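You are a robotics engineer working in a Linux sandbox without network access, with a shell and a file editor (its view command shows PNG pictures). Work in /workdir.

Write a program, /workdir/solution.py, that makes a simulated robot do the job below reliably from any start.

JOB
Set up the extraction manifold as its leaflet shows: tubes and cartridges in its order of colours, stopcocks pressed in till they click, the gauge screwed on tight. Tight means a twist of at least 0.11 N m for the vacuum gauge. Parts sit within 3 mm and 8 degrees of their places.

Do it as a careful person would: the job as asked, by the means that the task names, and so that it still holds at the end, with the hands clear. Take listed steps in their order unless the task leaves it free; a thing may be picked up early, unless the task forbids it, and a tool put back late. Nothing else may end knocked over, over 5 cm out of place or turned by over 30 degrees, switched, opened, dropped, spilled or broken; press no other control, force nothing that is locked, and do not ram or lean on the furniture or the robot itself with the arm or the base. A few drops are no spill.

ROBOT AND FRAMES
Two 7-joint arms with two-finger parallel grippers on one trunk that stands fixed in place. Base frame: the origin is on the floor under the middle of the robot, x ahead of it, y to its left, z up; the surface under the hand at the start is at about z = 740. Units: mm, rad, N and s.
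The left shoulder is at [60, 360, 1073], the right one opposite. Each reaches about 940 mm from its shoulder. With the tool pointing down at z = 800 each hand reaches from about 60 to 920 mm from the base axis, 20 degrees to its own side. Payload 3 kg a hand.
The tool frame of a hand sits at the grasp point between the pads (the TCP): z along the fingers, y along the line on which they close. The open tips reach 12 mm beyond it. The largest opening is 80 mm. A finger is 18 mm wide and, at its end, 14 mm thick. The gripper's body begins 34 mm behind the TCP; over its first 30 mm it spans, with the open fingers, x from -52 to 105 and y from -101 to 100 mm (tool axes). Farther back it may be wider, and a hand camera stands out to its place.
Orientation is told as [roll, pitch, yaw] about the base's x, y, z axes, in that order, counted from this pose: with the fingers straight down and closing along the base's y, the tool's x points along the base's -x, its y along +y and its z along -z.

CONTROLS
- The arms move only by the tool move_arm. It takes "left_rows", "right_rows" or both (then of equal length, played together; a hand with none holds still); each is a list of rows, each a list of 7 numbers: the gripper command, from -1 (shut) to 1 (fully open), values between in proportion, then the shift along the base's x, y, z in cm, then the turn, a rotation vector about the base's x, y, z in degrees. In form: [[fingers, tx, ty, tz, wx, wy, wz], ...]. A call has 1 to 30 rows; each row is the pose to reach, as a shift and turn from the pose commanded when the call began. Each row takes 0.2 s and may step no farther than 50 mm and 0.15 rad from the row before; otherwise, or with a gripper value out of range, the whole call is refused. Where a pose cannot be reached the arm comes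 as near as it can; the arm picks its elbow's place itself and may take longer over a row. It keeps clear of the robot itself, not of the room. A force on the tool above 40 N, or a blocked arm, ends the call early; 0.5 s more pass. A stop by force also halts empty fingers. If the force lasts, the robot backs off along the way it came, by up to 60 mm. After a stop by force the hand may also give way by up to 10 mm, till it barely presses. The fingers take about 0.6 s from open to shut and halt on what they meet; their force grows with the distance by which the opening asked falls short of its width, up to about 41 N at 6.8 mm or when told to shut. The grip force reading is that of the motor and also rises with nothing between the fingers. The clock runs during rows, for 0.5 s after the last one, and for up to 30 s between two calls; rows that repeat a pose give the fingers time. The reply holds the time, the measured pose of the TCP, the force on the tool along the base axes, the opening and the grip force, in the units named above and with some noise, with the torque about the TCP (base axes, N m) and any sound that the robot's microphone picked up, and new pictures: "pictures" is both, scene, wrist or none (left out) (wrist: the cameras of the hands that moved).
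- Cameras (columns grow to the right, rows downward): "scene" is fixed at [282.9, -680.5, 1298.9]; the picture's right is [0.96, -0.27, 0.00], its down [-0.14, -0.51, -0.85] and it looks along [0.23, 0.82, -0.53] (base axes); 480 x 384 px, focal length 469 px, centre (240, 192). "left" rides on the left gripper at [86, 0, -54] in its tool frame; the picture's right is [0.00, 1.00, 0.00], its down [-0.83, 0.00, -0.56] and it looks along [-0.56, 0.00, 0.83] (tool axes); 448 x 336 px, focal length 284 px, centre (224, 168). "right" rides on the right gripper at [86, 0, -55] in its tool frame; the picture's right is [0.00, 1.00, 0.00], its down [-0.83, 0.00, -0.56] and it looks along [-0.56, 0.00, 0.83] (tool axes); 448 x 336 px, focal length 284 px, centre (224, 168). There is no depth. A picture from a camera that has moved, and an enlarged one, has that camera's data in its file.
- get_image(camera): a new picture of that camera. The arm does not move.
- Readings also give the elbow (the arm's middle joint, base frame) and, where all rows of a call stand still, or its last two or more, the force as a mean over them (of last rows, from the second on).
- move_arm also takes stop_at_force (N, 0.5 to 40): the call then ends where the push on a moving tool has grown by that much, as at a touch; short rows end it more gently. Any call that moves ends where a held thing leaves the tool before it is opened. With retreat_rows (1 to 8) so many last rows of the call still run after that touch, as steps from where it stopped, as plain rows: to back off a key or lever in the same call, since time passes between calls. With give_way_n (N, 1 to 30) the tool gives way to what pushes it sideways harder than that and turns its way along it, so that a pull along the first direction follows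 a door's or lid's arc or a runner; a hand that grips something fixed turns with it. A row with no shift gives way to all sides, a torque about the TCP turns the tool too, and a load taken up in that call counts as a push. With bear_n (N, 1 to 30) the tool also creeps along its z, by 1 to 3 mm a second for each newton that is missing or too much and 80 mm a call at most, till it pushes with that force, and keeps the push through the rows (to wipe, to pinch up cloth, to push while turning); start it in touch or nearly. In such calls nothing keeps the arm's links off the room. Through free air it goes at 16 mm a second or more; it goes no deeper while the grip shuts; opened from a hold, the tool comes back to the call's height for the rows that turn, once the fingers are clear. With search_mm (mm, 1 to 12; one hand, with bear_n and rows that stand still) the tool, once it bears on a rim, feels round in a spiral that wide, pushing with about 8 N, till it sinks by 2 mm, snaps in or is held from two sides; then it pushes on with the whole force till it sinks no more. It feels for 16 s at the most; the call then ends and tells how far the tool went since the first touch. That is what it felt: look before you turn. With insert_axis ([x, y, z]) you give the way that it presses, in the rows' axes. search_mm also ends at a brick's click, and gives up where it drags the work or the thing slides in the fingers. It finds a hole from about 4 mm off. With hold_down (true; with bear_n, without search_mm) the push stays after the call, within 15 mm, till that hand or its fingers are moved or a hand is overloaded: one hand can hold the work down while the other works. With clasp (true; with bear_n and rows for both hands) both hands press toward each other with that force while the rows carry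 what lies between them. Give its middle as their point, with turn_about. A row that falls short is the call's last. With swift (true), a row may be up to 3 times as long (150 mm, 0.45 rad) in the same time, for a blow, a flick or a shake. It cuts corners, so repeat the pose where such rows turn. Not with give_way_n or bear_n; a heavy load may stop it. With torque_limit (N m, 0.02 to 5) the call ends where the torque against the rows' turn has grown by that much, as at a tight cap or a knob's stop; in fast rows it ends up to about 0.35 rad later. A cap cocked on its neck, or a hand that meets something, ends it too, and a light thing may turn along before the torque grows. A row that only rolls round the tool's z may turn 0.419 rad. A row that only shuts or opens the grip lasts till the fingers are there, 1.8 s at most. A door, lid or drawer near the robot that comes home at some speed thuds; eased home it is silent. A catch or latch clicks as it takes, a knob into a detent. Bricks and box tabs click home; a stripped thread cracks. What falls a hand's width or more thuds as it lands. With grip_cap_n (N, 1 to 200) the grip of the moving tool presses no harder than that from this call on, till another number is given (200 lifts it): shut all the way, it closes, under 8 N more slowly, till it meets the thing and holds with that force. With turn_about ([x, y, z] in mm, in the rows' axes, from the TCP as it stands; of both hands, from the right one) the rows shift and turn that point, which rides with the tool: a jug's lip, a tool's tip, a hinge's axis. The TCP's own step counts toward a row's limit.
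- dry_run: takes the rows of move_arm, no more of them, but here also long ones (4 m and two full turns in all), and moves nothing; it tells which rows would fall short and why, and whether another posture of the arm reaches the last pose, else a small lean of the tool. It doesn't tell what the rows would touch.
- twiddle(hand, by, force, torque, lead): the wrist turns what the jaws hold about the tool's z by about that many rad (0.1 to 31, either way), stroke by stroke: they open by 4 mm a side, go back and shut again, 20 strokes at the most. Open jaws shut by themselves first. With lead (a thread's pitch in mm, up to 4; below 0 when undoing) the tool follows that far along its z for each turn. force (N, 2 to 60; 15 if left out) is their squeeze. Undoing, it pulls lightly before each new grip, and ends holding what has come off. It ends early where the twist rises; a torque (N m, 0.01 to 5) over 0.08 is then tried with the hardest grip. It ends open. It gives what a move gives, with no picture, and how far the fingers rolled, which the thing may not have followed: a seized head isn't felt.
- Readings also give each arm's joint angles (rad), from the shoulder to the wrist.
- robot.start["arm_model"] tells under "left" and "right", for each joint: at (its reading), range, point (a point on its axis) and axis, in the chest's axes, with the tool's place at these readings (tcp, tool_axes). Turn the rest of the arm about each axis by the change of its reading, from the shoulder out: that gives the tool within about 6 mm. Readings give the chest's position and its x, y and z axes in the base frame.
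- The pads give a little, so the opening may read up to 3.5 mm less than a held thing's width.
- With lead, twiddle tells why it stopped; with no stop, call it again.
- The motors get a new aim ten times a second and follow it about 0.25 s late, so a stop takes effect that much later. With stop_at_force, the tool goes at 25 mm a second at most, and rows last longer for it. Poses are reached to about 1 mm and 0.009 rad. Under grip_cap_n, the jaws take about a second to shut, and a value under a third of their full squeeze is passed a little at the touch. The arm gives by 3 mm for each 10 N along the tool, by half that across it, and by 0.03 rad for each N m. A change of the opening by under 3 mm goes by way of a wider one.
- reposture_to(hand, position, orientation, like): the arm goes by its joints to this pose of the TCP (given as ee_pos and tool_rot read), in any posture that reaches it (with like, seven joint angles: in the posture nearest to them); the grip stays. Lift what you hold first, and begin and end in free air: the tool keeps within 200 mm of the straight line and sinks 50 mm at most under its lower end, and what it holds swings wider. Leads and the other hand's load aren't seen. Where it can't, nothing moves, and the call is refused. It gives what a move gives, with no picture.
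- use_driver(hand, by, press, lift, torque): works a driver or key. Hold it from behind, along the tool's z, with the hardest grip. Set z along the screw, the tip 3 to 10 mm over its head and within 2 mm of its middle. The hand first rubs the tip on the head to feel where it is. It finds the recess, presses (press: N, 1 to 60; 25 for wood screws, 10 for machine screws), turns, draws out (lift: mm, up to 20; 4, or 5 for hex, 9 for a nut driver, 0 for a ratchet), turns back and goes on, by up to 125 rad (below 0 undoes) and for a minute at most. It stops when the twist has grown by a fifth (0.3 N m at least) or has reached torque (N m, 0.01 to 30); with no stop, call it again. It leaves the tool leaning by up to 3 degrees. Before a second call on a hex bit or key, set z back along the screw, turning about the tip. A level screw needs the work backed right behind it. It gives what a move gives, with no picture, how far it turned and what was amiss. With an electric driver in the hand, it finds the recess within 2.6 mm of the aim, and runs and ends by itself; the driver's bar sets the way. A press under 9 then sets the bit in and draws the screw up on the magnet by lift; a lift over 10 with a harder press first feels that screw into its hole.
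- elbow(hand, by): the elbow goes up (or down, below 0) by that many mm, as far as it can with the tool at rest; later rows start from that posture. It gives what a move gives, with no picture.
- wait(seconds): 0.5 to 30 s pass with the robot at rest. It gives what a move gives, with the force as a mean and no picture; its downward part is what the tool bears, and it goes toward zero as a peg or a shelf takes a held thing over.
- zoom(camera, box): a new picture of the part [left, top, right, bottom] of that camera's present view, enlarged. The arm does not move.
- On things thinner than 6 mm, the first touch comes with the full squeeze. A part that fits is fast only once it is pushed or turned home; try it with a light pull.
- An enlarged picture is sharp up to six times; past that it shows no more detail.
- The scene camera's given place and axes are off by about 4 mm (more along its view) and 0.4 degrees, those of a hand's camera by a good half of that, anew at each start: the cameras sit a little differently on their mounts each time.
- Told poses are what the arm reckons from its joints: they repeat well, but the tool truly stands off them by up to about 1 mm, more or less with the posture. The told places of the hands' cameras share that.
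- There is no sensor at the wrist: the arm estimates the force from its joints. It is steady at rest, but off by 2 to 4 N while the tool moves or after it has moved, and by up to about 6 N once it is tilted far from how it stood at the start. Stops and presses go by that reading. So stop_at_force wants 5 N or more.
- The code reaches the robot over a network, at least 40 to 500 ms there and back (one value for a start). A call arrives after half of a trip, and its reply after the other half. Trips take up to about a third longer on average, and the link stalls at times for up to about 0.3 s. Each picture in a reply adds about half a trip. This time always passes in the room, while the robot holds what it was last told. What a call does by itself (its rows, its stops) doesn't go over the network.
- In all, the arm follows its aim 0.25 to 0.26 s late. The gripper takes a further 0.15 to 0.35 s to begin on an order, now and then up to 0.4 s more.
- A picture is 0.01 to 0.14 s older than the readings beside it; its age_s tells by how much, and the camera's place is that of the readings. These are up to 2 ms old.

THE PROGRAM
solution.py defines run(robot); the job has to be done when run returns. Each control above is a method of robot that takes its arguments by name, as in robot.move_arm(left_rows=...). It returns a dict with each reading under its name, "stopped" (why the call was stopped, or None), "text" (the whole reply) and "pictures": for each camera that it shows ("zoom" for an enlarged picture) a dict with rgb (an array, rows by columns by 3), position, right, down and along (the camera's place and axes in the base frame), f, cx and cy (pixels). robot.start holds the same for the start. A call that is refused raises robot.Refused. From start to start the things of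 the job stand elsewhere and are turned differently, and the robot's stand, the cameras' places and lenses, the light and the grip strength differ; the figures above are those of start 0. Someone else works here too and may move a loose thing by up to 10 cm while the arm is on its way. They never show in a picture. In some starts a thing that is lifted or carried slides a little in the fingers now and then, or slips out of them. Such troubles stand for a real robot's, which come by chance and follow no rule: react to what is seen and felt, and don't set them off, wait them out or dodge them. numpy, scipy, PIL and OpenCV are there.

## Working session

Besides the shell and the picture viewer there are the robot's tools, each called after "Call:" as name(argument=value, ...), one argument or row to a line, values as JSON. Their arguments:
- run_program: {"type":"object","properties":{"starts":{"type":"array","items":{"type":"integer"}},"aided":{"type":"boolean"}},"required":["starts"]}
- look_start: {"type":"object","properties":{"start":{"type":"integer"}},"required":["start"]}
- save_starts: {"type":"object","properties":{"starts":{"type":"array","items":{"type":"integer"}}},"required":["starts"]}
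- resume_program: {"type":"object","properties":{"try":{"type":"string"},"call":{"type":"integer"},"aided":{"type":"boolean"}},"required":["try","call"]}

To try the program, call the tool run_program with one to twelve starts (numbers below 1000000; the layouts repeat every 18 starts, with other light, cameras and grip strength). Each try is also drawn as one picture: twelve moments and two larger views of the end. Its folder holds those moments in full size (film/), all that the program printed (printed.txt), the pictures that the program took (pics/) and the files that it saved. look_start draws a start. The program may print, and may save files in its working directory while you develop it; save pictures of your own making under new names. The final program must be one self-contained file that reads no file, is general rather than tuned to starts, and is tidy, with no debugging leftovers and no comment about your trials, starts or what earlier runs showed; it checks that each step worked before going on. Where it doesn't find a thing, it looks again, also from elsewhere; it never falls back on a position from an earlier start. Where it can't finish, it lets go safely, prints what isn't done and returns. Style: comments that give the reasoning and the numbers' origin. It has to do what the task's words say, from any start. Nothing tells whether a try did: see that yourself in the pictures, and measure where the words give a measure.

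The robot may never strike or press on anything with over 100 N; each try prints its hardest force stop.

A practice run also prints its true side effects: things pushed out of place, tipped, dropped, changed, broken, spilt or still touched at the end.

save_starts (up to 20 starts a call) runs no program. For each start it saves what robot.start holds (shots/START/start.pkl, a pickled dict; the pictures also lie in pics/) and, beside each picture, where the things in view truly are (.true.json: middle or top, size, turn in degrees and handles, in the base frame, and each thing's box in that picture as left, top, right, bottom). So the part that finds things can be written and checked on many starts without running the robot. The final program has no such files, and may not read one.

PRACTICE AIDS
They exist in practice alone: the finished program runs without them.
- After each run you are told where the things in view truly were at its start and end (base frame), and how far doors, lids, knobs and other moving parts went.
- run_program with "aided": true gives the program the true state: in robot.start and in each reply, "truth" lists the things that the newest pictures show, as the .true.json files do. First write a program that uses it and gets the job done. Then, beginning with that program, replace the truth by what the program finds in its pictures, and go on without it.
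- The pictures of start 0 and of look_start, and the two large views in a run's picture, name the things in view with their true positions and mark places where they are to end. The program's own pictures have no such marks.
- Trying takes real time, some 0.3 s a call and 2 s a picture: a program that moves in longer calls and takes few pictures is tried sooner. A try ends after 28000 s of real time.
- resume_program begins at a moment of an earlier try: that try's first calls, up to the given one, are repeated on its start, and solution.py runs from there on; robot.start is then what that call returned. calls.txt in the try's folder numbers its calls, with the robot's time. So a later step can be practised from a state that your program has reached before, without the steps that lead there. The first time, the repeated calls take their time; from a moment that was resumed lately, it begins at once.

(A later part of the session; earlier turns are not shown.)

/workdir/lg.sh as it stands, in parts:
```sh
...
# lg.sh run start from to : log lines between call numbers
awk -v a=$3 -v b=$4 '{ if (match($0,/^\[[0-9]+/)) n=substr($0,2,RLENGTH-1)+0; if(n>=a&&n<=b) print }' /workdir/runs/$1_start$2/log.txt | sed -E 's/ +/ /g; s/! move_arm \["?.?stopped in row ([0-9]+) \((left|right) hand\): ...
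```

Call:
run_program(
  starts=[20,26,39,23,52,42,40,31],
  aided=true,
)

```text
start 20: the program ran to its end; ended at 749 s after 346 calls; force stops 0; side effects: none; picture: runs/023_start20/film.png
truly, at the start (base frame, mm): tube carrier middle [460.0, 338.0, 802.0], turned -90.0 degrees; manifold lid middle [585.0, 338.0, 767.0], turned -90.0 degrees; collection tube middle [610.0, -174.0, 796.0], turned -90.0 degrees; extraction cartridge middle [479.0, 115.0, 755.0], turned 156.0 degrees; collection tube middle [610.0, -90.0, 796.0], turned -90.0 degrees; extraction cartridge middle [356.0, -124.0, 757.0], turned -152.0 degrees; collection tube middle [610.0, -216.0, 796.0], turned -90.0 degrees; extraction cartridge middle [462.0, 217.0, 755.0], turned 84.0 degrees; collection tube middle [610.0, -132.0, 796.0], turned -90.0 degrees; extraction cartridge middle [626.0, 1.0, 755.0], turned -22.0 degrees; stopcock middle [319.0, 15.0, 746.0], turned 24.0 degrees; stopcock middle [627.0, 73.0, 752.0], turned -125.0 degrees; stopcock middle [443.0, -293.0, 746.0], turned -169.0 degrees; stopcock middle [364.0, -204.0, 752.0], turned -11.0 degrees; vacuum gauge middle [335.0, 186.0, 756.0], turned 13.0 degrees; manifold tank middle [550.0, 79.0, 812.0], turned -90.0 degrees
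truly, at the end (base frame, mm): tube carrier middle [538.0, 106.0, 813.0], turned 91.0 degrees; manifold lid middle [607.0, 524.0, 761.0], turned 0.0 degrees; collection tube middle [538.0, 174.0, 811.0], turned -90.0 degrees; extraction cartridge middle [433.0, 517.0, 749.0], turned -143.0 degrees; collection tube middle [538.0, 135.0, 811.0], turned -89.0 degrees; extraction cartridge middle [359.0, -122.0, 756.0], turned -150.0 degrees; extraction cartridge middle [629.0, -322.0, 749.0], turned 3.0 degrees; collection tube middle [539.0, 37.0, 811.0], turned -89.0 degrees; extraction cartridge middle [395.0, 116.0, 755.0], turned -32.0 degrees; stopcock middle [319.0, 15.0, 746.0], turned 24.0 degrees; stopcock middle [443.0, -293.0, 746.0], turned -169.0 degrees; stopcock middle [364.0, -204.0, 752.0], turned -11.0 degrees; vacuum gauge middle [335.0, 186.0, 756.0], turned 13.0 degrees
Trouble: the lid does not go in.
Trouble: the fingers met something on their way down to the lid.
Trouble: the fingers met something on their way down to the lid.
Trouble: the fingers met something on their way down to the lid.
Trouble: the fingers met something on their way down to the lid.
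Stopping: it went wrong 5 times over.
Not done: lid, stopcock, stopcock, stopcock, stopcock, red cartridge, yellow cartridge, green cartridge, blue cartridge, gauge, tightening the gauge.
robot 749s cpu 185s calls 346 pics 80

start 26: the program ran to its end; ended at 1966 s after 698 calls; force stops 0; side effects: none; picture: runs/023_start26/film.png
truly, at the start (base frame, mm): tube carrier middle [526.0, 298.0, 802.0], turned 112.0 degrees; manifold lid middle [685.0, 288.0, 767.0], turned -90.0 degrees; collection tube middle [710.0, -224.0, 796.0], turned -90.0 degrees; extraction cartridge middle [580.0, -113.0, 755.0], turned 164.0 degrees; collection tube middle [710.0, -140.0, 796.0], turned -90.0 degrees; extraction cartridge middle [575.0, -25.0, 755.0], turned -49.0 degrees; collection tube middle [710.0, -266.0, 796.0], turned -90.0 degrees; extraction cartridge middle [738.0, 98.0, 756.0], turned 108.0 degrees; collection tube middle [710.0, -182.0, 796.0], turned -90.0 degrees; extraction cartridge middle [781.0, -187.0, 755.0], turned 63.0 degrees; stopcock middle [735.0, -54.0, 752.0], turned 174.0 degrees; stopcock middle [742.0, -208.0, 752.0], turned -69.0 degrees; stopcock middle [532.0, 16.0, 752.0], turned -41.0 degrees; stopcock middle [783.0, -223.0, 746.0], turned -164.0 degrees; vacuum gauge middle [540.0, 80.0, 762.0], turned -116.0 degrees; manifold tank middle [650.0, 29.0, 812.0], turned -90.0 degrees
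truly, at the end (base frame, mm): tube carrier middle [663.0, 60.0, 813.0], turned 91.0 degrees; manifold lid middle [662.0, 59.0, 893.0], turned -89.0 degrees; collection tube middle [662.0, 129.0, 811.0], turned -93.0 degrees; extraction cartridge middle [661.0, 128.0, 944.0], turned 85.0 degrees; collection tube middle [662.0, 89.0, 811.0], turned -93.0 degrees; extraction cartridge middle [662.0, 88.0, 944.0], turned -54.0 degrees; collection tube middle [663.0, 31.0, 811.0], turned -67.0 degrees; extraction cartridge middle [663.0, 30.0, 944.0], turned 84.0 degrees; collection tube middle [663.0, -9.0, 811.0], turned -92.0 degrees; extraction cartridge middle [663.0, -10.0, 944.0], turned 161.0 degrees; stopcock middle [656.0, 88.0, 899.0], turned -90.0 degrees; stopcock middle [656.0, 128.0, 899.0], turned -90.0 degrees; stopcock middle [657.0, 30.0, 899.0], turned -89.0 degrees; stopcock middle [658.0, -11.0, 899.0], turned -72.0 degrees; vacuum gauge middle [663.0, -84.0, 834.0], turned 0.0 degrees
Trouble: the tank is not where it should be.
Trouble: the tank is not where it should be.
Trouble: the tank is not where it should be.
Trouble: the fingers met something on their way down to the stopcock.
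The manifold is set up.
robot 1966s cpu 369s calls 698 pics 135

start 39: the program ran to its end; ended at 1100 s after 436 calls; force stops 1, the hardest at 40 N; side effects: none; picture: runs/023_start39/film.png
truly, at the start (base frame, mm): tube carrier middle [345.0, 243.0, 802.0], turned 83.0 degrees; manifold lid middle [510.0, 297.0, 767.0], turned 165.0 degrees; collection tube middle [560.0, -224.0, 796.0], turned -90.0 degrees; extraction cartridge middle [515.0, -135.0, 755.0], turned -22.0 degrees; collection tube middle [560.0, -140.0, 796.0], turned -90.0 degrees; extraction cartridge middle [353.0, -329.0, 749.0], turned 83.0 degrees; collection tube middle [560.0, -266.0, 796.0], turned -90.0 degrees; collection tube middle [560.0, -182.0, 796.0], turned -90.0 degrees; extraction cartridge middle [624.0, -356.0, 749.0], turned -176.0 degrees; stopcock middle [281.0, -29.0, 746.0], turned 155.0 degrees; stopcock middle [628.0, -286.0, 746.0], turned 6.0 degrees; stopcock middle [410.0, -322.0, 746.0], turned -3.0 degrees; stopcock middle [407.0, -271.0, 752.0], turned -15.0 degrees; vacuum gauge middle [356.0, 29.0, 762.0], turned 38.0 degrees; manifold tank middle [500.0, 29.0, 812.0], turned -90.0 degrees; manifold kit tray middle [455.0, 50.0, 758.0], turned -90.0 degrees
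truly, at the end (base frame, mm): tube carrier middle [500.0, 56.0, 813.0], turned 90.0 degrees; manifold lid middle [499.0, 59.0, 893.0], turned -90.0 degrees; collection tube middle [501.0, 125.0, 811.0], turned -92.0 degrees; extraction cartridge middle [515.0, -135.0, 755.0], turned -22.0 degrees; collection tube middle [500.0, 85.0, 811.0], turned -90.0 degrees; extraction cartridge middle [499.0, 88.0, 944.0], turned 68.0 degrees; extraction cartridge middle [499.0, 30.0, 944.0], turned -111.0 degrees; collection tube middle [500.0, -13.0, 811.0], turned -94.0 degrees; extraction cartridge middle [583.0, -410.0, 749.0], turned -176.0 degrees; stopcock middle [494.0, 128.0, 899.0], turned -89.0 degrees; stopcock middle [494.0, -10.0, 899.0], turned -91.0 degrees; stopcock middle [494.0, 30.0, 899.0], turned -93.0 degrees; stopcock middle [494.0, 88.0, 899.0], turned -90.0 degrees; vacuum gauge middle [356.0, 29.0, 762.0], turned 38.0 degrees
Trouble: the stopcock did not come up.
Trouble: the left hand has no room to take the stopcock.
Trouble: the left hand has no room to take the red cartridge.
Trouble: no hand has room to take the red cartridge.
Trouble: the left hand has no room to take the red cartridge.
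Trouble: no hand has room to take the red cartridge.
Trouble: no hand has room to take the red cartridge.
Stopping: it went wrong 5 times over.
Not done: red cartridge, blue cartridge, gauge, tightening the gauge.
robot 1100s cpu 271s calls 436 pics 92

start 23: the program ran to its end; ended at 1334 s after 598 calls; force stops 0; side effects: none; picture: runs/023_start23/film.png
truly, at the start (base frame, mm): tube carrier middle [410.0, 388.0, 802.0], turned -90.0 degrees; manifold lid middle [535.0, 388.0, 767.0], turned -90.0 degrees; collection tube middle [560.0, -124.0, 796.0], turned -90.0 degrees; extraction cartridge middle [321.0, -226.0, 753.0], turned -174.0 degrees; collection tube middle [560.0, -40.0, 796.0], turned -90.0 degrees; extraction cartridge middle [599.0, -222.0, 749.0], turned 105.0 degrees; collection tube middle [560.0, -166.0, 796.0], turned -90.0 degrees; extraction cartridge middle [342.0, 241.0, 755.0], turned 35.0 degrees; collection tube middle [560.0, -82.0, 796.0], turned -90.0 degrees; extraction cartridge middle [368.0, 6.0, 755.0], turned 81.0 degrees; stopcock middle [524.0, -21.0, 752.0], turned 12.0 degrees; stopcock middle [403.0, -238.0, 746.0], turned -18.0 degrees; stopcock middle [401.0, 160.0, 752.0], turned 5.0 degrees; stopcock middle [322.0, -105.0, 752.0], turned 158.0 degrees; vacuum gauge middle [310.0, 106.0, 762.0], turned -122.0 degrees; manifold tank middle [500.0, 129.0, 812.0], turned -90.0 degrees
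truly, at the end (base frame, mm): tube carrier middle [498.0, 158.0, 813.0], turned 90.0 degrees; manifold lid middle [499.0, 139.0, 900.0], turned -90.0 degrees; collection tube middle [497.0, 227.0, 811.0], turned -90.0 degrees; extraction cartridge middle [321.0, -226.0, 753.0], turned -174.0 degrees; collection tube middle [498.0, 187.0, 811.0], turned -90.0 degrees; extraction cartridge middle [599.0, -222.0, 749.0], turned 105.0 degrees; extraction cartridge middle [395.0, 427.0, 755.0], turned 165.0 degrees; extraction cartridge middle [368.0, 7.0, 755.0], turned 81.0 degrees; stopcock middle [494.0, 208.0, 906.0], turned -89.0 degrees; stopcock middle [424.0, -159.0, 752.0], turned -119.0 degrees; stopcock middle [491.0, 234.0, 869.0], turned -66.0 degrees; stopcock middle [322.0, -105.0, 752.0], turned 158.0 degrees; vacuum gauge middle [310.0, 106.0, 762.0], turned -122.0 degrees
Trouble: the stopcock is not where it should be.
Trouble: the stopcock does not go in.
Trouble: the stopcock does not go in.
Trouble: the stopcock does not go in.
Trouble: the stopcock slipped out of the fingers.
Stopping: it went wrong 5 times over.
Not done: stopcock, stopcock, stopcock, red cartridge, yellow cartridge, green cartridge, blue cartridge, gauge, tightening the gauge.
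robot 1334s cpu 249s calls 598 pics 153

start 52: the program ran to its end; ended at 1337 s after 558 calls; force stops 0; side effects: none; picture: runs/023_start52/film.png
truly, at the start (base frame, mm): tube carrier middle [400.0, 211.0, 802.0], turned 88.0 degrees; manifold lid middle [535.0, 238.0, 767.0], turned -90.0 degrees; collection tube middle [560.0, -274.0, 796.0], turned -90.0 degrees; extraction cartridge middle [545.0, -425.0, 749.0], turned 90.0 degrees; collection tube middle [560.0, -190.0, 796.0], turned -90.0 degrees; extraction cartridge middle [419.0, -251.0, 755.0], turned -158.0 degrees; collection tube middle [560.0, -316.0, 796.0], turned -90.0 degrees; extraction cartridge middle [422.0, -369.0, 753.0], turned -148.0 degrees; collection tube middle [560.0, -232.0, 796.0], turned -90.0 degrees; extraction cartridge middle [592.0, -117.0, 756.0], turned 58.0 degrees; stopcock middle [382.0, 69.0, 752.0], turned 86.0 degrees; stopcock middle [500.0, -366.0, 747.0], turned 76.0 degrees; stopcock middle [526.0, -197.0, 752.0], turned 132.0 degrees; stopcock middle [351.0, -360.0, 749.0], turned 94.0 degrees; vacuum gauge middle [332.0, -25.0, 762.0], turned -178.0 degrees; extraction manifold leaflet middle [758.0, 13.0, 873.0], turned -90.0 degrees
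truly, at the end (base frame, mm): tube carrier middle [496.0, 7.0, 813.0], turned 90.0 degrees; manifold lid middle [498.0, 6.0, 893.0], turned -90.0 degrees; extraction cartridge middle [498.0, -23.0, 944.0], turned 155.0 degrees; extraction cartridge middle [498.0, -63.0, 944.0], turned -155.0 degrees; stopcock middle [493.0, -23.0, 899.0], turned -90.0 degrees; stopcock middle [493.0, -63.0, 899.0], turned -90.0 degrees; vacuum gauge middle [497.0, -137.0, 834.0], turned 77.0 degrees
The manifold is set up.
robot 1337s cpu 228s calls 558 pics 115

start 42: the program ran to its end; ended at 498 s after 205 calls; force stops 4, the hardest at 45 N; side effects: none; picture: runs/023_start42/film.png
truly, at the start (base frame, mm): tube carrier middle [510.0, 338.0, 802.0], turned -90.0 degrees; manifold lid middle [635.0, 338.0, 767.0], turned -90.0 degrees; collection tube middle [660.0, -174.0, 796.0], turned -90.0 degrees; extraction cartridge middle [454.0, -51.0, 755.0], turned 1.0 degrees; collection tube middle [660.0, -90.0, 796.0], turned -90.0 degrees; extraction cartridge middle [509.0, -157.0, 755.0], turned 21.0 degrees; collection tube middle [660.0, -216.0, 796.0], turned -90.0 degrees; extraction cartridge middle [477.0, 204.0, 755.0], turned -143.0 degrees; collection tube middle [660.0, -132.0, 796.0], turned -90.0 degrees; extraction cartridge middle [450.0, 111.0, 755.0], turned 29.0 degrees; stopcock middle [557.0, -268.0, 746.0], turned 81.0 degrees; stopcock middle [606.0, -102.0, 752.0], turned 9.0 degrees; stopcock middle [681.0, 57.0, 752.0], turned 91.0 degrees; stopcock middle [695.0, -196.0, 752.0], turned 172.0 degrees; vacuum gauge middle [440.0, 260.0, 762.0], turned -9.0 degrees; manifold tank middle [600.0, 79.0, 812.0],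 turned -90.0 degrees
truly, at the end (base frame, mm): tube carrier middle [628.0, 92.0, 813.0], turned -102.0 degrees; manifold lid middle [635.0, 338.0, 767.0], turned -90.0 degrees; collection tube middle [642.0, 159.0, 811.0], turned -121.0 degrees; extraction cartridge middle [454.0, -51.0, 755.0], turned 1.0 degrees; collection tube middle [634.0, 120.0, 811.0], turned -96.0 degrees; extraction cartridge middle [509.0, -157.0, 755.0], turned 21.0 degrees; collection tube middle [622.0, 63.0, 811.0], turned -117.0 degrees; extraction cartridge middle [477.0, 204.0, 755.0], turned -143.0 degrees; collection tube middle [615.0, 24.0, 811.0], turned -121.0 degrees; extraction cartridge middle [450.0, 111.0, 755.0], turned 29.0 degrees; stopcock middle [557.0, -268.0, 746.0], turned 81.0 degrees; stopcock middle [606.0, -102.0, 752.0], turned 9.0 degrees; stopcock middle [686.0, 56.0, 752.0], turned 93.0 degrees; stopcock middle [695.0, -196.0, 752.0], turned 172.0 degrees; vacuum gauge middle [440.0, 260.0, 762.0], turned -9.0 degrees
Trouble: the tank is not where it should be.
Trouble: the tank is not where it should be.
Trouble: the tank is nowhere to be seen.
Trouble: the tank is not where it should be.
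Trouble: the tank is not where it should be.
Trouble: it went wrong 5 times over.
Trouble: the left hand was stopped on its way: stopped in row 8 (left hand): the force on the tool passed its limit at 44 N (the readings are from after the stop); the commanded pose is now the measured one.
Trouble: the left hand was stopped on its way: stopped in row 13 (left hand): the force on the tool passed its limit at 40 N (the readings are from after the stop); the commanded pose is now the measured one.
Trouble: the left hand was stopped on its way: stopped in row 19 (left hand): the force on the tool passed its limit at 40 N (the readings are from after the stop); the commanded pose is now the measured one.
Trouble: the left hand was stopped on its way: stopped in row 13 (left hand): the force on the tool passed its limit at 45 N (the readings are from after the stop); the commanded pose is now the measured one.
Stopping: it went wrong 5 times over.
Not done: lid, stopcock, stopcock, stopcock, stopcock, red cartridge, yellow cartridge, green cartridge, blue cartridge, gauge, tightening the gauge.
robot 498s cpu 118s calls 205 pics 65

start 40: the program ran to its end; ended at 330 s after 133 calls; force stops 0; side effects: none; picture: runs/023_start40/film.png
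truly, at the start (base frame, mm): tube carrier middle [497.0, 355.0, 802.0], turned -86.0 degrees; manifold lid middle [685.0, 388.0, 767.0], turned -90.0 degrees; collection tube middle [710.0, -124.0, 796.0], turned -90.0 degrees; extraction cartridge middle [674.0, -100.0, 755.0], turned 176.0 degrees; collection tube middle [710.0, -40.0, 796.0], turned -90.0 degrees; extraction cartridge middle [740.0, 20.0, 756.0], turned 79.0 degrees; collection tube middle [710.0, -166.0, 796.0], turned -90.0 degrees; extraction cartridge middle [659.0, -172.0, 757.0], turned -178.0 degrees; collection tube middle [710.0, -82.0, 796.0], turned -90.0 degrees; extraction cartridge middle [500.0, 181.0, 755.0], turned -162.0 degrees; stopcock middle [430.0, -180.0, 746.0], turned 145.0 degrees; stopcock middle [656.0, -227.0, 746.0], turned -67.0 degrees; stopcock middle [561.0, 35.0, 752.0], turned -157.0 degrees; stopcock middle [582.0, -119.0, 752.0], turned -24.0 degrees; vacuum gauge middle [471.0, 53.0, 762.0], turned -158.0 degrees; manifold tank middle [650.0, 129.0, 812.0], turned -90.0 degrees
truly, at the end (base frame, mm): tube carrier middle [650.0, 157.0, 813.0], turned -90.0 degrees; manifold lid middle [685.0, 388.0, 767.0], turned -90.0 degrees; collection tube middle [650.0, 227.0, 811.0], turned -85.0 degrees; extraction cartridge middle [677.0, -100.0, 755.0], turned 176.0 degrees; extraction cartridge middle [740.0, 17.0, 756.0], turned 81.0 degrees; extraction cartridge middle [662.0, -171.0, 757.0], turned -179.0 degrees; collection tube middle [650.0, 89.0, 811.0], turned -64.0 degrees; extraction cartridge middle [503.0, 182.0, 755.0], turned -162.0 degrees; stopcock middle [430.0, -180.0, 746.0], turned 145.0 degrees; stopcock middle [656.0, -227.0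, 746.0], turned -67.0 degrees; stopcock middle [554.0, 51.0, 752.0], turned 164.0 degrees; stopcock middle [582.0, -119.0, 752.0], turned -24.0 degrees; vacuum gauge middle [471.0, 53.0, 762.0], turned -158.0 degrees
Trouble: the stopcock slipped out of the fingers.
Trouble: no hand has room to take the stopcock.
Trouble: no hand has room to take the stopcock.
Trouble: no hand has room to take the stopcock.
Trouble: no hand has room to take the stopcock.
Stopping: it went wrong 5 times over.
Not done: lid, stopcock, stopcock, stopcock, stopcock, red cartridge, yellow cartridge, green cartridge, blue cartridge, gauge, tightening the gauge.
robot 330s cpu 112s calls 133 pics 40

start 31: the program ran to its end; ended at 716 s after 295 calls; force stops 0; side effects: none; picture: runs/023_start31/film.png
truly, at the start (base frame, mm): tube carrier middle [629.0, 349.0, 802.0], turned 81.0 degrees; manifold lid middle [735.0, 338.0, 767.0], turned -90.0 degrees; collection tube middle [760.0, -174.0, 796.0], turned -90.0 degrees; extraction cartridge middle [593.0, -273.0, 753.0], turned -173.0 degrees; collection tube middle [760.0, -90.0, 796.0], turned -90.0 degrees; extraction cartridge middle [513.0, -161.0, 756.0], turned -91.0 degrees; collection tube middle [760.0, -216.0, 796.0], turned -90.0 degrees; extraction cartridge middle [518.0, -39.0, 757.0], turned 115.0 degrees; collection tube middle [760.0, -132.0, 796.0], turned -90.0 degrees; extraction cartridge middle [521.0, 11.0, 756.0], turned -57.0 degrees; stopcock middle [655.0, -283.0, 746.0], turned -148.0 degrees; stopcock middle [795.0, -13.0, 752.0], turned -78.0 degrees; stopcock middle [554.0, 112.0, 752.0], turned 100.0 degrees; stopcock middle [497.0, -104.0, 756.0], turned 111.0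 degrees; vacuum gauge middle [516.0, -234.0, 762.0], turned -167.0 degrees; manifold tank middle [700.0, 79.0, 812.0], turned -90.0 degrees
truly, at the end (base frame, mm): tube carrier middle [720.0, 105.0, 813.0], turned -89.0 degrees; manifold lid middle [735.0, 338.0, 767.0], turned -90.0 degrees; collection tube middle [719.0, 175.0, 811.0], turned -96.0 degrees; extraction cartridge middle [594.0, -273.0, 753.0], turned -171.0 degrees; collection tube middle [720.0, 134.0, 811.0], turned -89.0 degrees; extraction cartridge middle [513.0, -161.0, 756.0], turned -91.0 degrees; collection tube middle [720.0, 77.0, 811.0], turned -94.0 degrees; extraction cartridge middle [520.0, -43.0, 757.0], turned 113.0 degrees; collection tube middle [721.0, 36.0, 811.0], turned -86.0 degrees; extraction cartridge middle [521.0, 11.0, 756.0], turned -57.0 degrees; stopcock middle [655.0, -283.0, 746.0], turned -148.0 degrees; stopcock middle [737.0, -307.0, 746.0], turned 11.0 degrees; stopcock middle [554.0, 112.0, 752.0], turned 100.0 degrees; vacuum gauge middle [516.0, -235.0, 762.0], turned -167.0 degrees
Trouble: the tank is not where it should be.
Trouble: the tank is not where it should be.
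Trouble: the tank is not where it should be.
Trouble: the tank is not where it should be.
Trouble: the tank is not where it should be.
Trouble: it went wrong 5 times over.
Trouble: unsupported operand type(s) for -: 'float' and 'NoneType'.
Trouble: unsupported operand type(s) for -: 'float' and 'NoneType'.
Trouble: unsupported operand type(s) for -: 'float' and 'NoneType'.
Trouble: unsupported operand type(s) for -: 'float' and 'NoneType'.
Stopping: it went wrong 5 times over.
Not done: lid, stopcock, stopcock, stopcock, stopcock, red cartridge, yellow cartridge, green cartridge, blue cartridge, gauge, tightening the gauge.
robot 716s cpu 137s calls 295 pics 85
```

```bash
cd /workdir
for s in 31 42 26; do echo "== $s"; grep -h "tank\|TROUBLE" runs/023_start$s/log.txt | sed -E 's/ +/ /g' | cut -c1-190 | head -36; done
```

```text
== 31
[4 5s] measure tank [0.28] moved [ 1. -3.9 -0.1] [ 0. 0. -0.] at [701. 78. 812.] tilt 0 ERR [ 0.9 -1.3 0.2] ttilt 0 dyaw 0.2
[39 113s] measure tank [0.4] moved [-0.6 2.4 -0.6] [-0. -0. -0.] at [700. 80. 812.] tilt 0 ERR [ 0.2 1.1 -0.4] ttilt 0 dyaw 0.1
[151 322s] PICK tank
[154 361s] measure tank [0.16] moved [0. 0. 0.] [0. 0. 0.] at [700. 80. 812.] tilt 0 ERR [ 0.2 1.1 -0.4] ttilt 0 dyaw 0.1
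[156 364s] measure tank [0.27] moved [-0.3 -0.8 -0.6] [0. 0. 0.] at [700. 79. 811.] tilt 0 ERR [-0. 0.3 -1. ] ttilt 0 dyaw 0.2
[156 364s] grasp tank left cost 4.6 toolz [-0. -0. -1.] w 18 axis [ 0. 0. -1.] at [ 0. 40.5 118. ]
[167 383s] measure tank [0.25] moved [-14.3 -0.1 -0.8] [-0. 0. 0.] at [636. 87. 811.] tilt 0 ERR [ 0.1 -0.5 -0.6] ttilt 0 dyaw -0.5
[186 440s] STEP move_tank [701. 107. 746.] state186 cpu 108 pics 50
[186 440s] PICK tank
[189 449s] measure tank [0.35] moved [-0.1 2.3 0. ] [ 0. -0. 0.] at [636. 90. 811.] tilt 0 ERR [-0. 1.6 -0.6] ttilt 0 dyaw -0.5
[189 449s] grasp tank left cost 1.5 toolz [ 0. -0. -1.] w 18 axis [ 0. 0. -1.] at [ -0. -40.5 118. ]
[200 470s] measure tank [0.07] moved [0. 0. 0.] [0. 0. 0.] at [704. 78. 812.] tilt 0 ERR [-14.9 1.7 0.2] ttilt 0 dyaw 0.2
[202 473s] measure tank [0.16] moved [0. 0. 0.] [0. 0. 0.] at [704. 78. 812.] tilt 0 ERR [-14.9 1.7 0.2] ttilt 0 dyaw 0.2
[202 473s] TROUBLE <run_path>.Trouble: the tank is not where it should be
[209 491s] measure tank [0.27] moved [-7.3 9.6 -1.3] [ 2. 3. -1.] at [ 553. -200. 810.] tilt 3 ERR [-166. -275.5 -1.5] ttilt 0 dyaw -0.7
[209 491s] PICK tank
[212 502s] measure tank [0.05] moved [0. 0. 0.] [0. 0. 0.] at [ 553. -200. 810.] tilt 3
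[215 510s] measure tank [0.04] moved [0. 0. 0.] [0. 0. 0.] at [ 553. -200. 810.] tilt 3
[217 513s] measure tank [0.04] moved [0. 0. 0.] [0. 0. 0.] at [ 553. -200. 810.] tilt 3
[217 513s] TROUBLE <run_path>.Trouble: the tank is not where it should be
[239 574s] measure tank [0.28] moved [-2.8 -0. -0.3] [-0. -0. 0.] at [720. 78. 812.] tilt 0 ERR [ 0.9 1.7 -0.1] ttilt 0 dyaw 0.7
[239 574s] PICK tank
[242 584s] measure tank [0.17] moved [0. 0. 0.] [0. 0. 0.] at [720. 78. 812.] tilt 0 ERR [ 0.9 1.7 -0.1] ttilt 0 dyaw 0.7
[244 587s] measure tank [0.23] moved [0. 0. 0.] [0. 0. 0.] at [720. 78. 812.] tilt 0 ERR [ 0.9 1.7 -0.1] ttilt 0 dyaw 0.7
[246 590s] measure tank [0.23] moved [0. 0. 0.] [0. 0. 0.] at [720. 78. 812.] tilt 0 ERR [ 0.9 1.7 -0.1] ttilt 0 dyaw 0.7
[246 590s] TROUBLE <run_path>.Trouble: the tank is not where it should be
[253 607s] measure tank [0.27] moved [-7. 4.4 -1.6] [ 2. 3. -1.] at [ 553. -200. 810.] tilt 3 ERR [-165.8 -276. -1.9] ttilt 0 dyaw -0.8
[253 607s] PICK tank
[256 618s] measure tank [0.04] moved [0. 0. 0.] [0. 0. 0.] at [ 553. -200. 810.] tilt 3
[259 626s] measure tank [0.04] moved [0. 0. 0.] [0. 0. 0.] at [ 553. -200. 810.] tilt 3
[261 629s] measure tank [0.04] moved [0. 0. 0.] [0. 0. 0.] at [ 553. -200. 810.] tilt 3
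[261 629s] TROUBLE <run_path>.Trouble: the tank is not where it should be
[283 689s] measure tank [0.31] moved [-1. 2.2 -0.4] [-0. -0. 0.] at [720. 78. 812.] tilt 0 ERR [ 0.9 1.6 -0.1] ttilt 0 dyaw 0.8
[283 689s] PICK tank
[286 700s] measure tank [0.19] moved [0. 0. 0.] [0. 0. 0.] at [720. 78. 812.] tilt 0 ERR [ 0.9 1.6 -0.1] ttilt 0 dyaw 0.8
[288 703s] measure tank [0.24] moved [0. 0. 0.] [0. 0. 0.] at [720. 78. 812.] tilt 0 ERR [ 0.9 1.6 -0.1] ttilt 0 dyaw 0.8
== 42
[4 5s] measure tank [0.26] moved [ 0.6 -1.1 0. ] [ 0. -0. -0.] at [600. 77. 812.] tilt 0 ERR [-0.5 -2. -0. ] ttilt 0 dyaw 0.1
[26 58s] measure tank [0.3] moved [-0.3 1. 0.2] [ 0. -0. -0.] at [599. 78. 812.] tilt 0 ERR [-0.9 -1.1 0.2] ttilt 0 dyaw -0.0
[125 234s] PICK tank
[128 273s] measure tank [0.14] moved [0. 0. 0.] [0. 0. 0.] at [599. 78. 812.] tilt 0 ERR [-0.9 -1.1 0.2] ttilt 0 dyaw -0.0
[130 276s] measure tank [0.17] moved [0. 0. 0.] [0. 0. 0.] at [599. 78. 812.] tilt 0 ERR [-0.9 -1.1 0.2] ttilt 0 dyaw -0.0
[132 281s] measure tank [0.18] moved [0. 0. 0.] [0. 0. 0.] at [599. 78. 812.] tilt 0 ERR [-0.9 -1.1 0.2] ttilt 0 dyaw -0.0
[132 281s] TROUBLE <run_path>.Trouble: the tank is not where it should be
[135 286s] measure tank [0.25] moved [-1.7 0.9 -0.5] [ 0. 0. -1.] at [600. 79. 812.] tilt 0 ERR [-0.2 0. -0.4] ttilt 0 dyaw -0.3
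[135 286s] PICK tank
[138 294s] measure tank [0.15] moved [0. 0. 0.] [0. 0. 0.] at [600. 79. 812.] tilt 0 ERR [-0.2 0. -0.4] ttilt 0 dyaw -0.3
[140 298s] measure tank [0.19] moved [0. 0. 0.] [0. 0. 0.] at [600. 79. 812.] tilt 0 ERR [-0.2 0. -0.4] ttilt 0 dyaw -0.3
[142 301s] measure tank [0.2] moved [0. 0. 0.] [0. 0. 0.] at [600. 79. 812.] tilt 0 ERR [-0.2 0. -0.4] ttilt 0 dyaw -0.3
[142 301s] TROUBLE <run_path>.Trouble: the tank is not where it should be
[145 306s] measure tank [0.25] moved [0. 0. 0.] [0. 0. 0.] at [598. 79. 812.] tilt 0 ERR [-2.3 0.4 0. ] ttilt 0 dyaw 0.4
[166 378s] TROUBLE <run_path>.Trouble: the tank is nowhere to be seen
[173 394s] measure tank [0.39] moved [-4.3 1.3 -0.4] [ 0. 0. -0.] at [598. 81. 812.] tilt 0 ERR [-2. 1.7 -0.4] ttilt 0 dyaw 0.1
[173 394s] PICK tank
[177 408s] measure tank [0.16] moved [0. 0. 0.] [0. 0. 0.] at [598. 81. 812.] tilt 0 ERR [-2. 1.7 -0.4] ttilt 0 dyaw 0.1
[179 412s] measure tank [0.16] moved [0. 0. 0.] [0. 0. 0.] at [598. 81. 812.] tilt 0 ERR [-2. 1.7 -0.4] ttilt 0 dyaw 0.1
[181 415s] measure tank [0.22] moved [0. 0. 0.] [0. 0. 0.] at [598. 81. 812.] tilt 0 ERR [-2. 1.7 -0.4] ttilt 0 dyaw 0.1
[181 415s] TROUBLE <run_path>.Trouble: the tank is not where it should be
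[184 420s] measure tank [0.26] moved [ 1. -1.3 -0.5] [-0. 0. -1.] at [600. 79. 812.] tilt 0 ERR [-0. -0.2 -0.4] ttilt 0 dyaw -0.4
[184 420s] PICK tank
[187 428s] measure tank [0.15] moved [0. 0. 0.] [0. 0. 0.] at [600. 79. 812.] tilt 0 ERR [-0. -0.2 -0.4] ttilt 0 dyaw -0.4
[189 432s] measure tank [0.17] moved [0. 0. 0.] [0. 0. 0.] at [600. 79. 812.] tilt 0 ERR [-0. -0.2 -0.4] ttilt 0 dyaw -0.4
[191 435s] measure tank [0.21] moved [0. 0. 0.] [0. 0. 0.] at [600. 79. 812.] tilt 0 ERR [-0. -0.2 -0.4] ttilt 0 dyaw -0.4
[191 435s] TROUBLE <run_path>.Trouble: the tank is not where it should be
[191 435s] TROUBLE <run_path>.Trouble: it went wrong 5 times over
[194 449s] TROUBLE <run_path>.Trouble: the left hand was stopped on its way: stopped in row 8 (left hand): the force on the tool passed its limit at 44 N (the readings are from after the sto
[200 476s] TROUBLE <run_path>.Trouble: the left hand was stopped on its way: stopped in row 13 (left hand): the force on the tool passed its limit at 40 N (the readings are from after the st
[202 486s] TROUBLE <run_path>.Trouble: the left hand was stopped on its way: stopped in row 19 (left hand): the force on the tool passed its limit at 40 N (the readings are from after the st
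[204 494s] TROUBLE <run_path>.Trouble: the left hand was stopped on its way: stopped in row 13 (left hand): the force on the tool passed its limit at 45 N (the readings are from after the st
 self.clear_round_tank()
 File "solution.py", line 1843, in clear_round_tank
[204 494s] TROUBLE <run_path>.Trouble: it went wrong 5 times over
== 26
[4 6s] measure tank [0.26] moved [-0.3 -0. 0.5] [-0. -0. 1.] at [650. 30. 812.] tilt 0 ERR [-0.4 0.6 0.5] ttilt 0 dyaw 0.8
[32 98s] measure tank [0.56] moved [ 1.2 0.1 -0.5] [ 0. -0. -1.] at [650. 30. 812.] tilt 0 ERR [ 0.3 0.7 -0. ] ttilt 0 dyaw -0.2
[147 392s] PICK tank
[149 397s] measure tank [0.28] moved [ -0.6 -11.3 -0.4] [-0. 0. 0.] at [650. 18. 812.] tilt 0 ERR [ -0.2 -10.6 -0.4] ttilt 0 dyaw -0.1
[149 397s] grasp tank left cost 1.6 toolz [-0. -0. -1.] w 18 axis [ 0. 0. -1.] at [ 0. 40.5 118. ]
[160 421s] measure tank [0.39] moved [-11. 9. -0.3] [-0. 0. -0.] at [635. 78. 812.] tilt 0 ERR [ 0.2 -1. 0.1] ttilt 0 dyaw -0.4
[205 596s] PICK tank
[209 610s] measure tank [0.35] moved [-0.6 3.1 -0.7] [ 0. 0. -0.] at [635. 81. 811.] tilt 0 ERR [-0.4 2. -0.6] ttilt 0 dyaw -0.5
[209 610s] grasp tank left cost 2.2 toolz [-0. -0. -1.] w 18 axis [ 0. 0. -1.] at [ 0. 40.5 118. ]
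[220 634s] measure tank [0.1] moved [0. 0. 0.] [0. 0. 0.] at [596. 107. 812.] tilt 0 ERR [14.3 0.6 0.3] ttilt 0 dyaw -0.2
[222 640s] measure tank [0.12] moved [0. 0. 0.] [0. 0. 0.] at [596. 107. 812.] tilt 0 ERR [14.3 0.6 0.3] ttilt 0 dyaw -0.2
[222 640s] TROUBLE <run_path>.Trouble: the tank is not where it should be
[225 646s] measure tank [0.41] moved [ 1.2 -2.4 -0.2] [-0. 0. 1.] at [583. 105. 812.] tilt 0 ERR [ 0.7 -0.7 -0.3] ttilt 0 dyaw -0.2
[225 646s] PICK tank
[227 652s] measure tank [0.33] moved [ 0.3 -10.8 -0.4] [ 0. -0. -0.] at [583. 94. 811.] tilt 0 ERR [ 0.9 -11.6 -0.7] ttilt 0 dyaw -0.2
[227 652s] grasp tank left cost 1.6 toolz [-0. -0. -1.] w 18 axis [ 0. 0. -1.] at [ -0. -40.5 118. ]
[238 676s] measure tank [0.09] moved [0. 0. 0.] [0. 0. 0.] at [604. 109. 812.] tilt 0 ERR [-13.2 -11.3 0.3] ttilt 0 dyaw 0.8
[240 681s] measure tank [0.07] moved [0. 0. 0.] [0. 0. 0.] at [604. 109. 812.] tilt 0 ERR [-13.2 -11.3 0.3] ttilt 0 dyaw 0.8
[240 681s] TROUBLE <run_path>.Trouble: the tank is not where it should be
[243 688s] measure tank [0.45] moved [-1.3 0.2 -0.1] [-0. 0. 0.] at [617. 120. 812.] tilt 0 ERR [ 0.2 -0.4 -0.3] ttilt 0 dyaw 0.2
[243 688s] PICK tank
[245 693s] measure tank [0.41] moved [-0.3 1.3 -0.3] [0. 0. 0.] at [617. 121. 811.] tilt 0 ERR [-0.1 0.9 -0.6] ttilt 0 dyaw 0.4
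[245 693s] grasp tank left cost 2.4 toolz [-0. -0. -1.] w 18 axis [ 0. 0. -1.] at [ 0. 40.5 118. ]
[256 716s] measure tank [0.14] moved [0. 0. 0.] [0. 0. 0.] at [595. 109. 812.] tilt 0 ERR [14.3 0.7 0.3] ttilt 0 dyaw -0.2
[258 721s] measure tank [0.1] moved [0. 0. 0.] [0. 0. 0.] at [595. 109. 812.] tilt 0 ERR [14.3 0.7 0.3] ttilt 0 dyaw -0.2
[258 721s] TROUBLE <run_path>.Trouble: the tank is not where it should be
[261 728s] measure tank [0.43] moved [ 1.5 2.3 -0.2] [-0. 0. 1.] at [581. 108. 812.] tilt 0 ERR [ 0.2 -0.1 -0.3] ttilt 0 dyaw -0.3
[261 728s] PICK tank
[263 732s] measure tank [0.36] moved [ 0.2 -11.4 -0.5] [ 0. -0. 0.] at [581. 96. 811.] tilt 0 ERR [ 0.5 -11.6 -0.8] ttilt 0 dyaw -0.2
[263 732s] grasp tank left cost 1.6 toolz [-0. -0. -1.] w 18 axis [ 0. 0. -1.] at [ -0. -40.5 118. ]
[274 756s] measure tank [0.4] moved [10.4 7.2 -0.1] [ 0. -0. -0.] at [614. 115. 812.] tilt 0 ERR [-0.4 -5.1 0.2] ttilt 0 dyaw -0.3
[289 816s] STEP move_tank [649. 58. 746.] state289 cpu 253 pics 64
[289 816s] PICK tank
[291 819s] measure tank [0.41] moved [ 0.4 6.4 -0.7] [ 0. -0. -0.] at [614. 121. 812.] tilt 0 ERR [-0. 1.3 -0.5] ttilt 0 dyaw -0.4
[291 819s] grasp tank left cost 1.5 toolz [ 0. -0. -1.] w 18 axis [ 0. 0. -1.] at [ -0. -40.5 118. ]
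[302 843s] measure tank [0.45] moved [ 6.4 -0.7 -0.6] [-0. -0. -0.] at [661. 29. 812.] tilt 0 ERR [ 0.5 -0.6 -0.1] ttilt 0 dyaw -0.2
```

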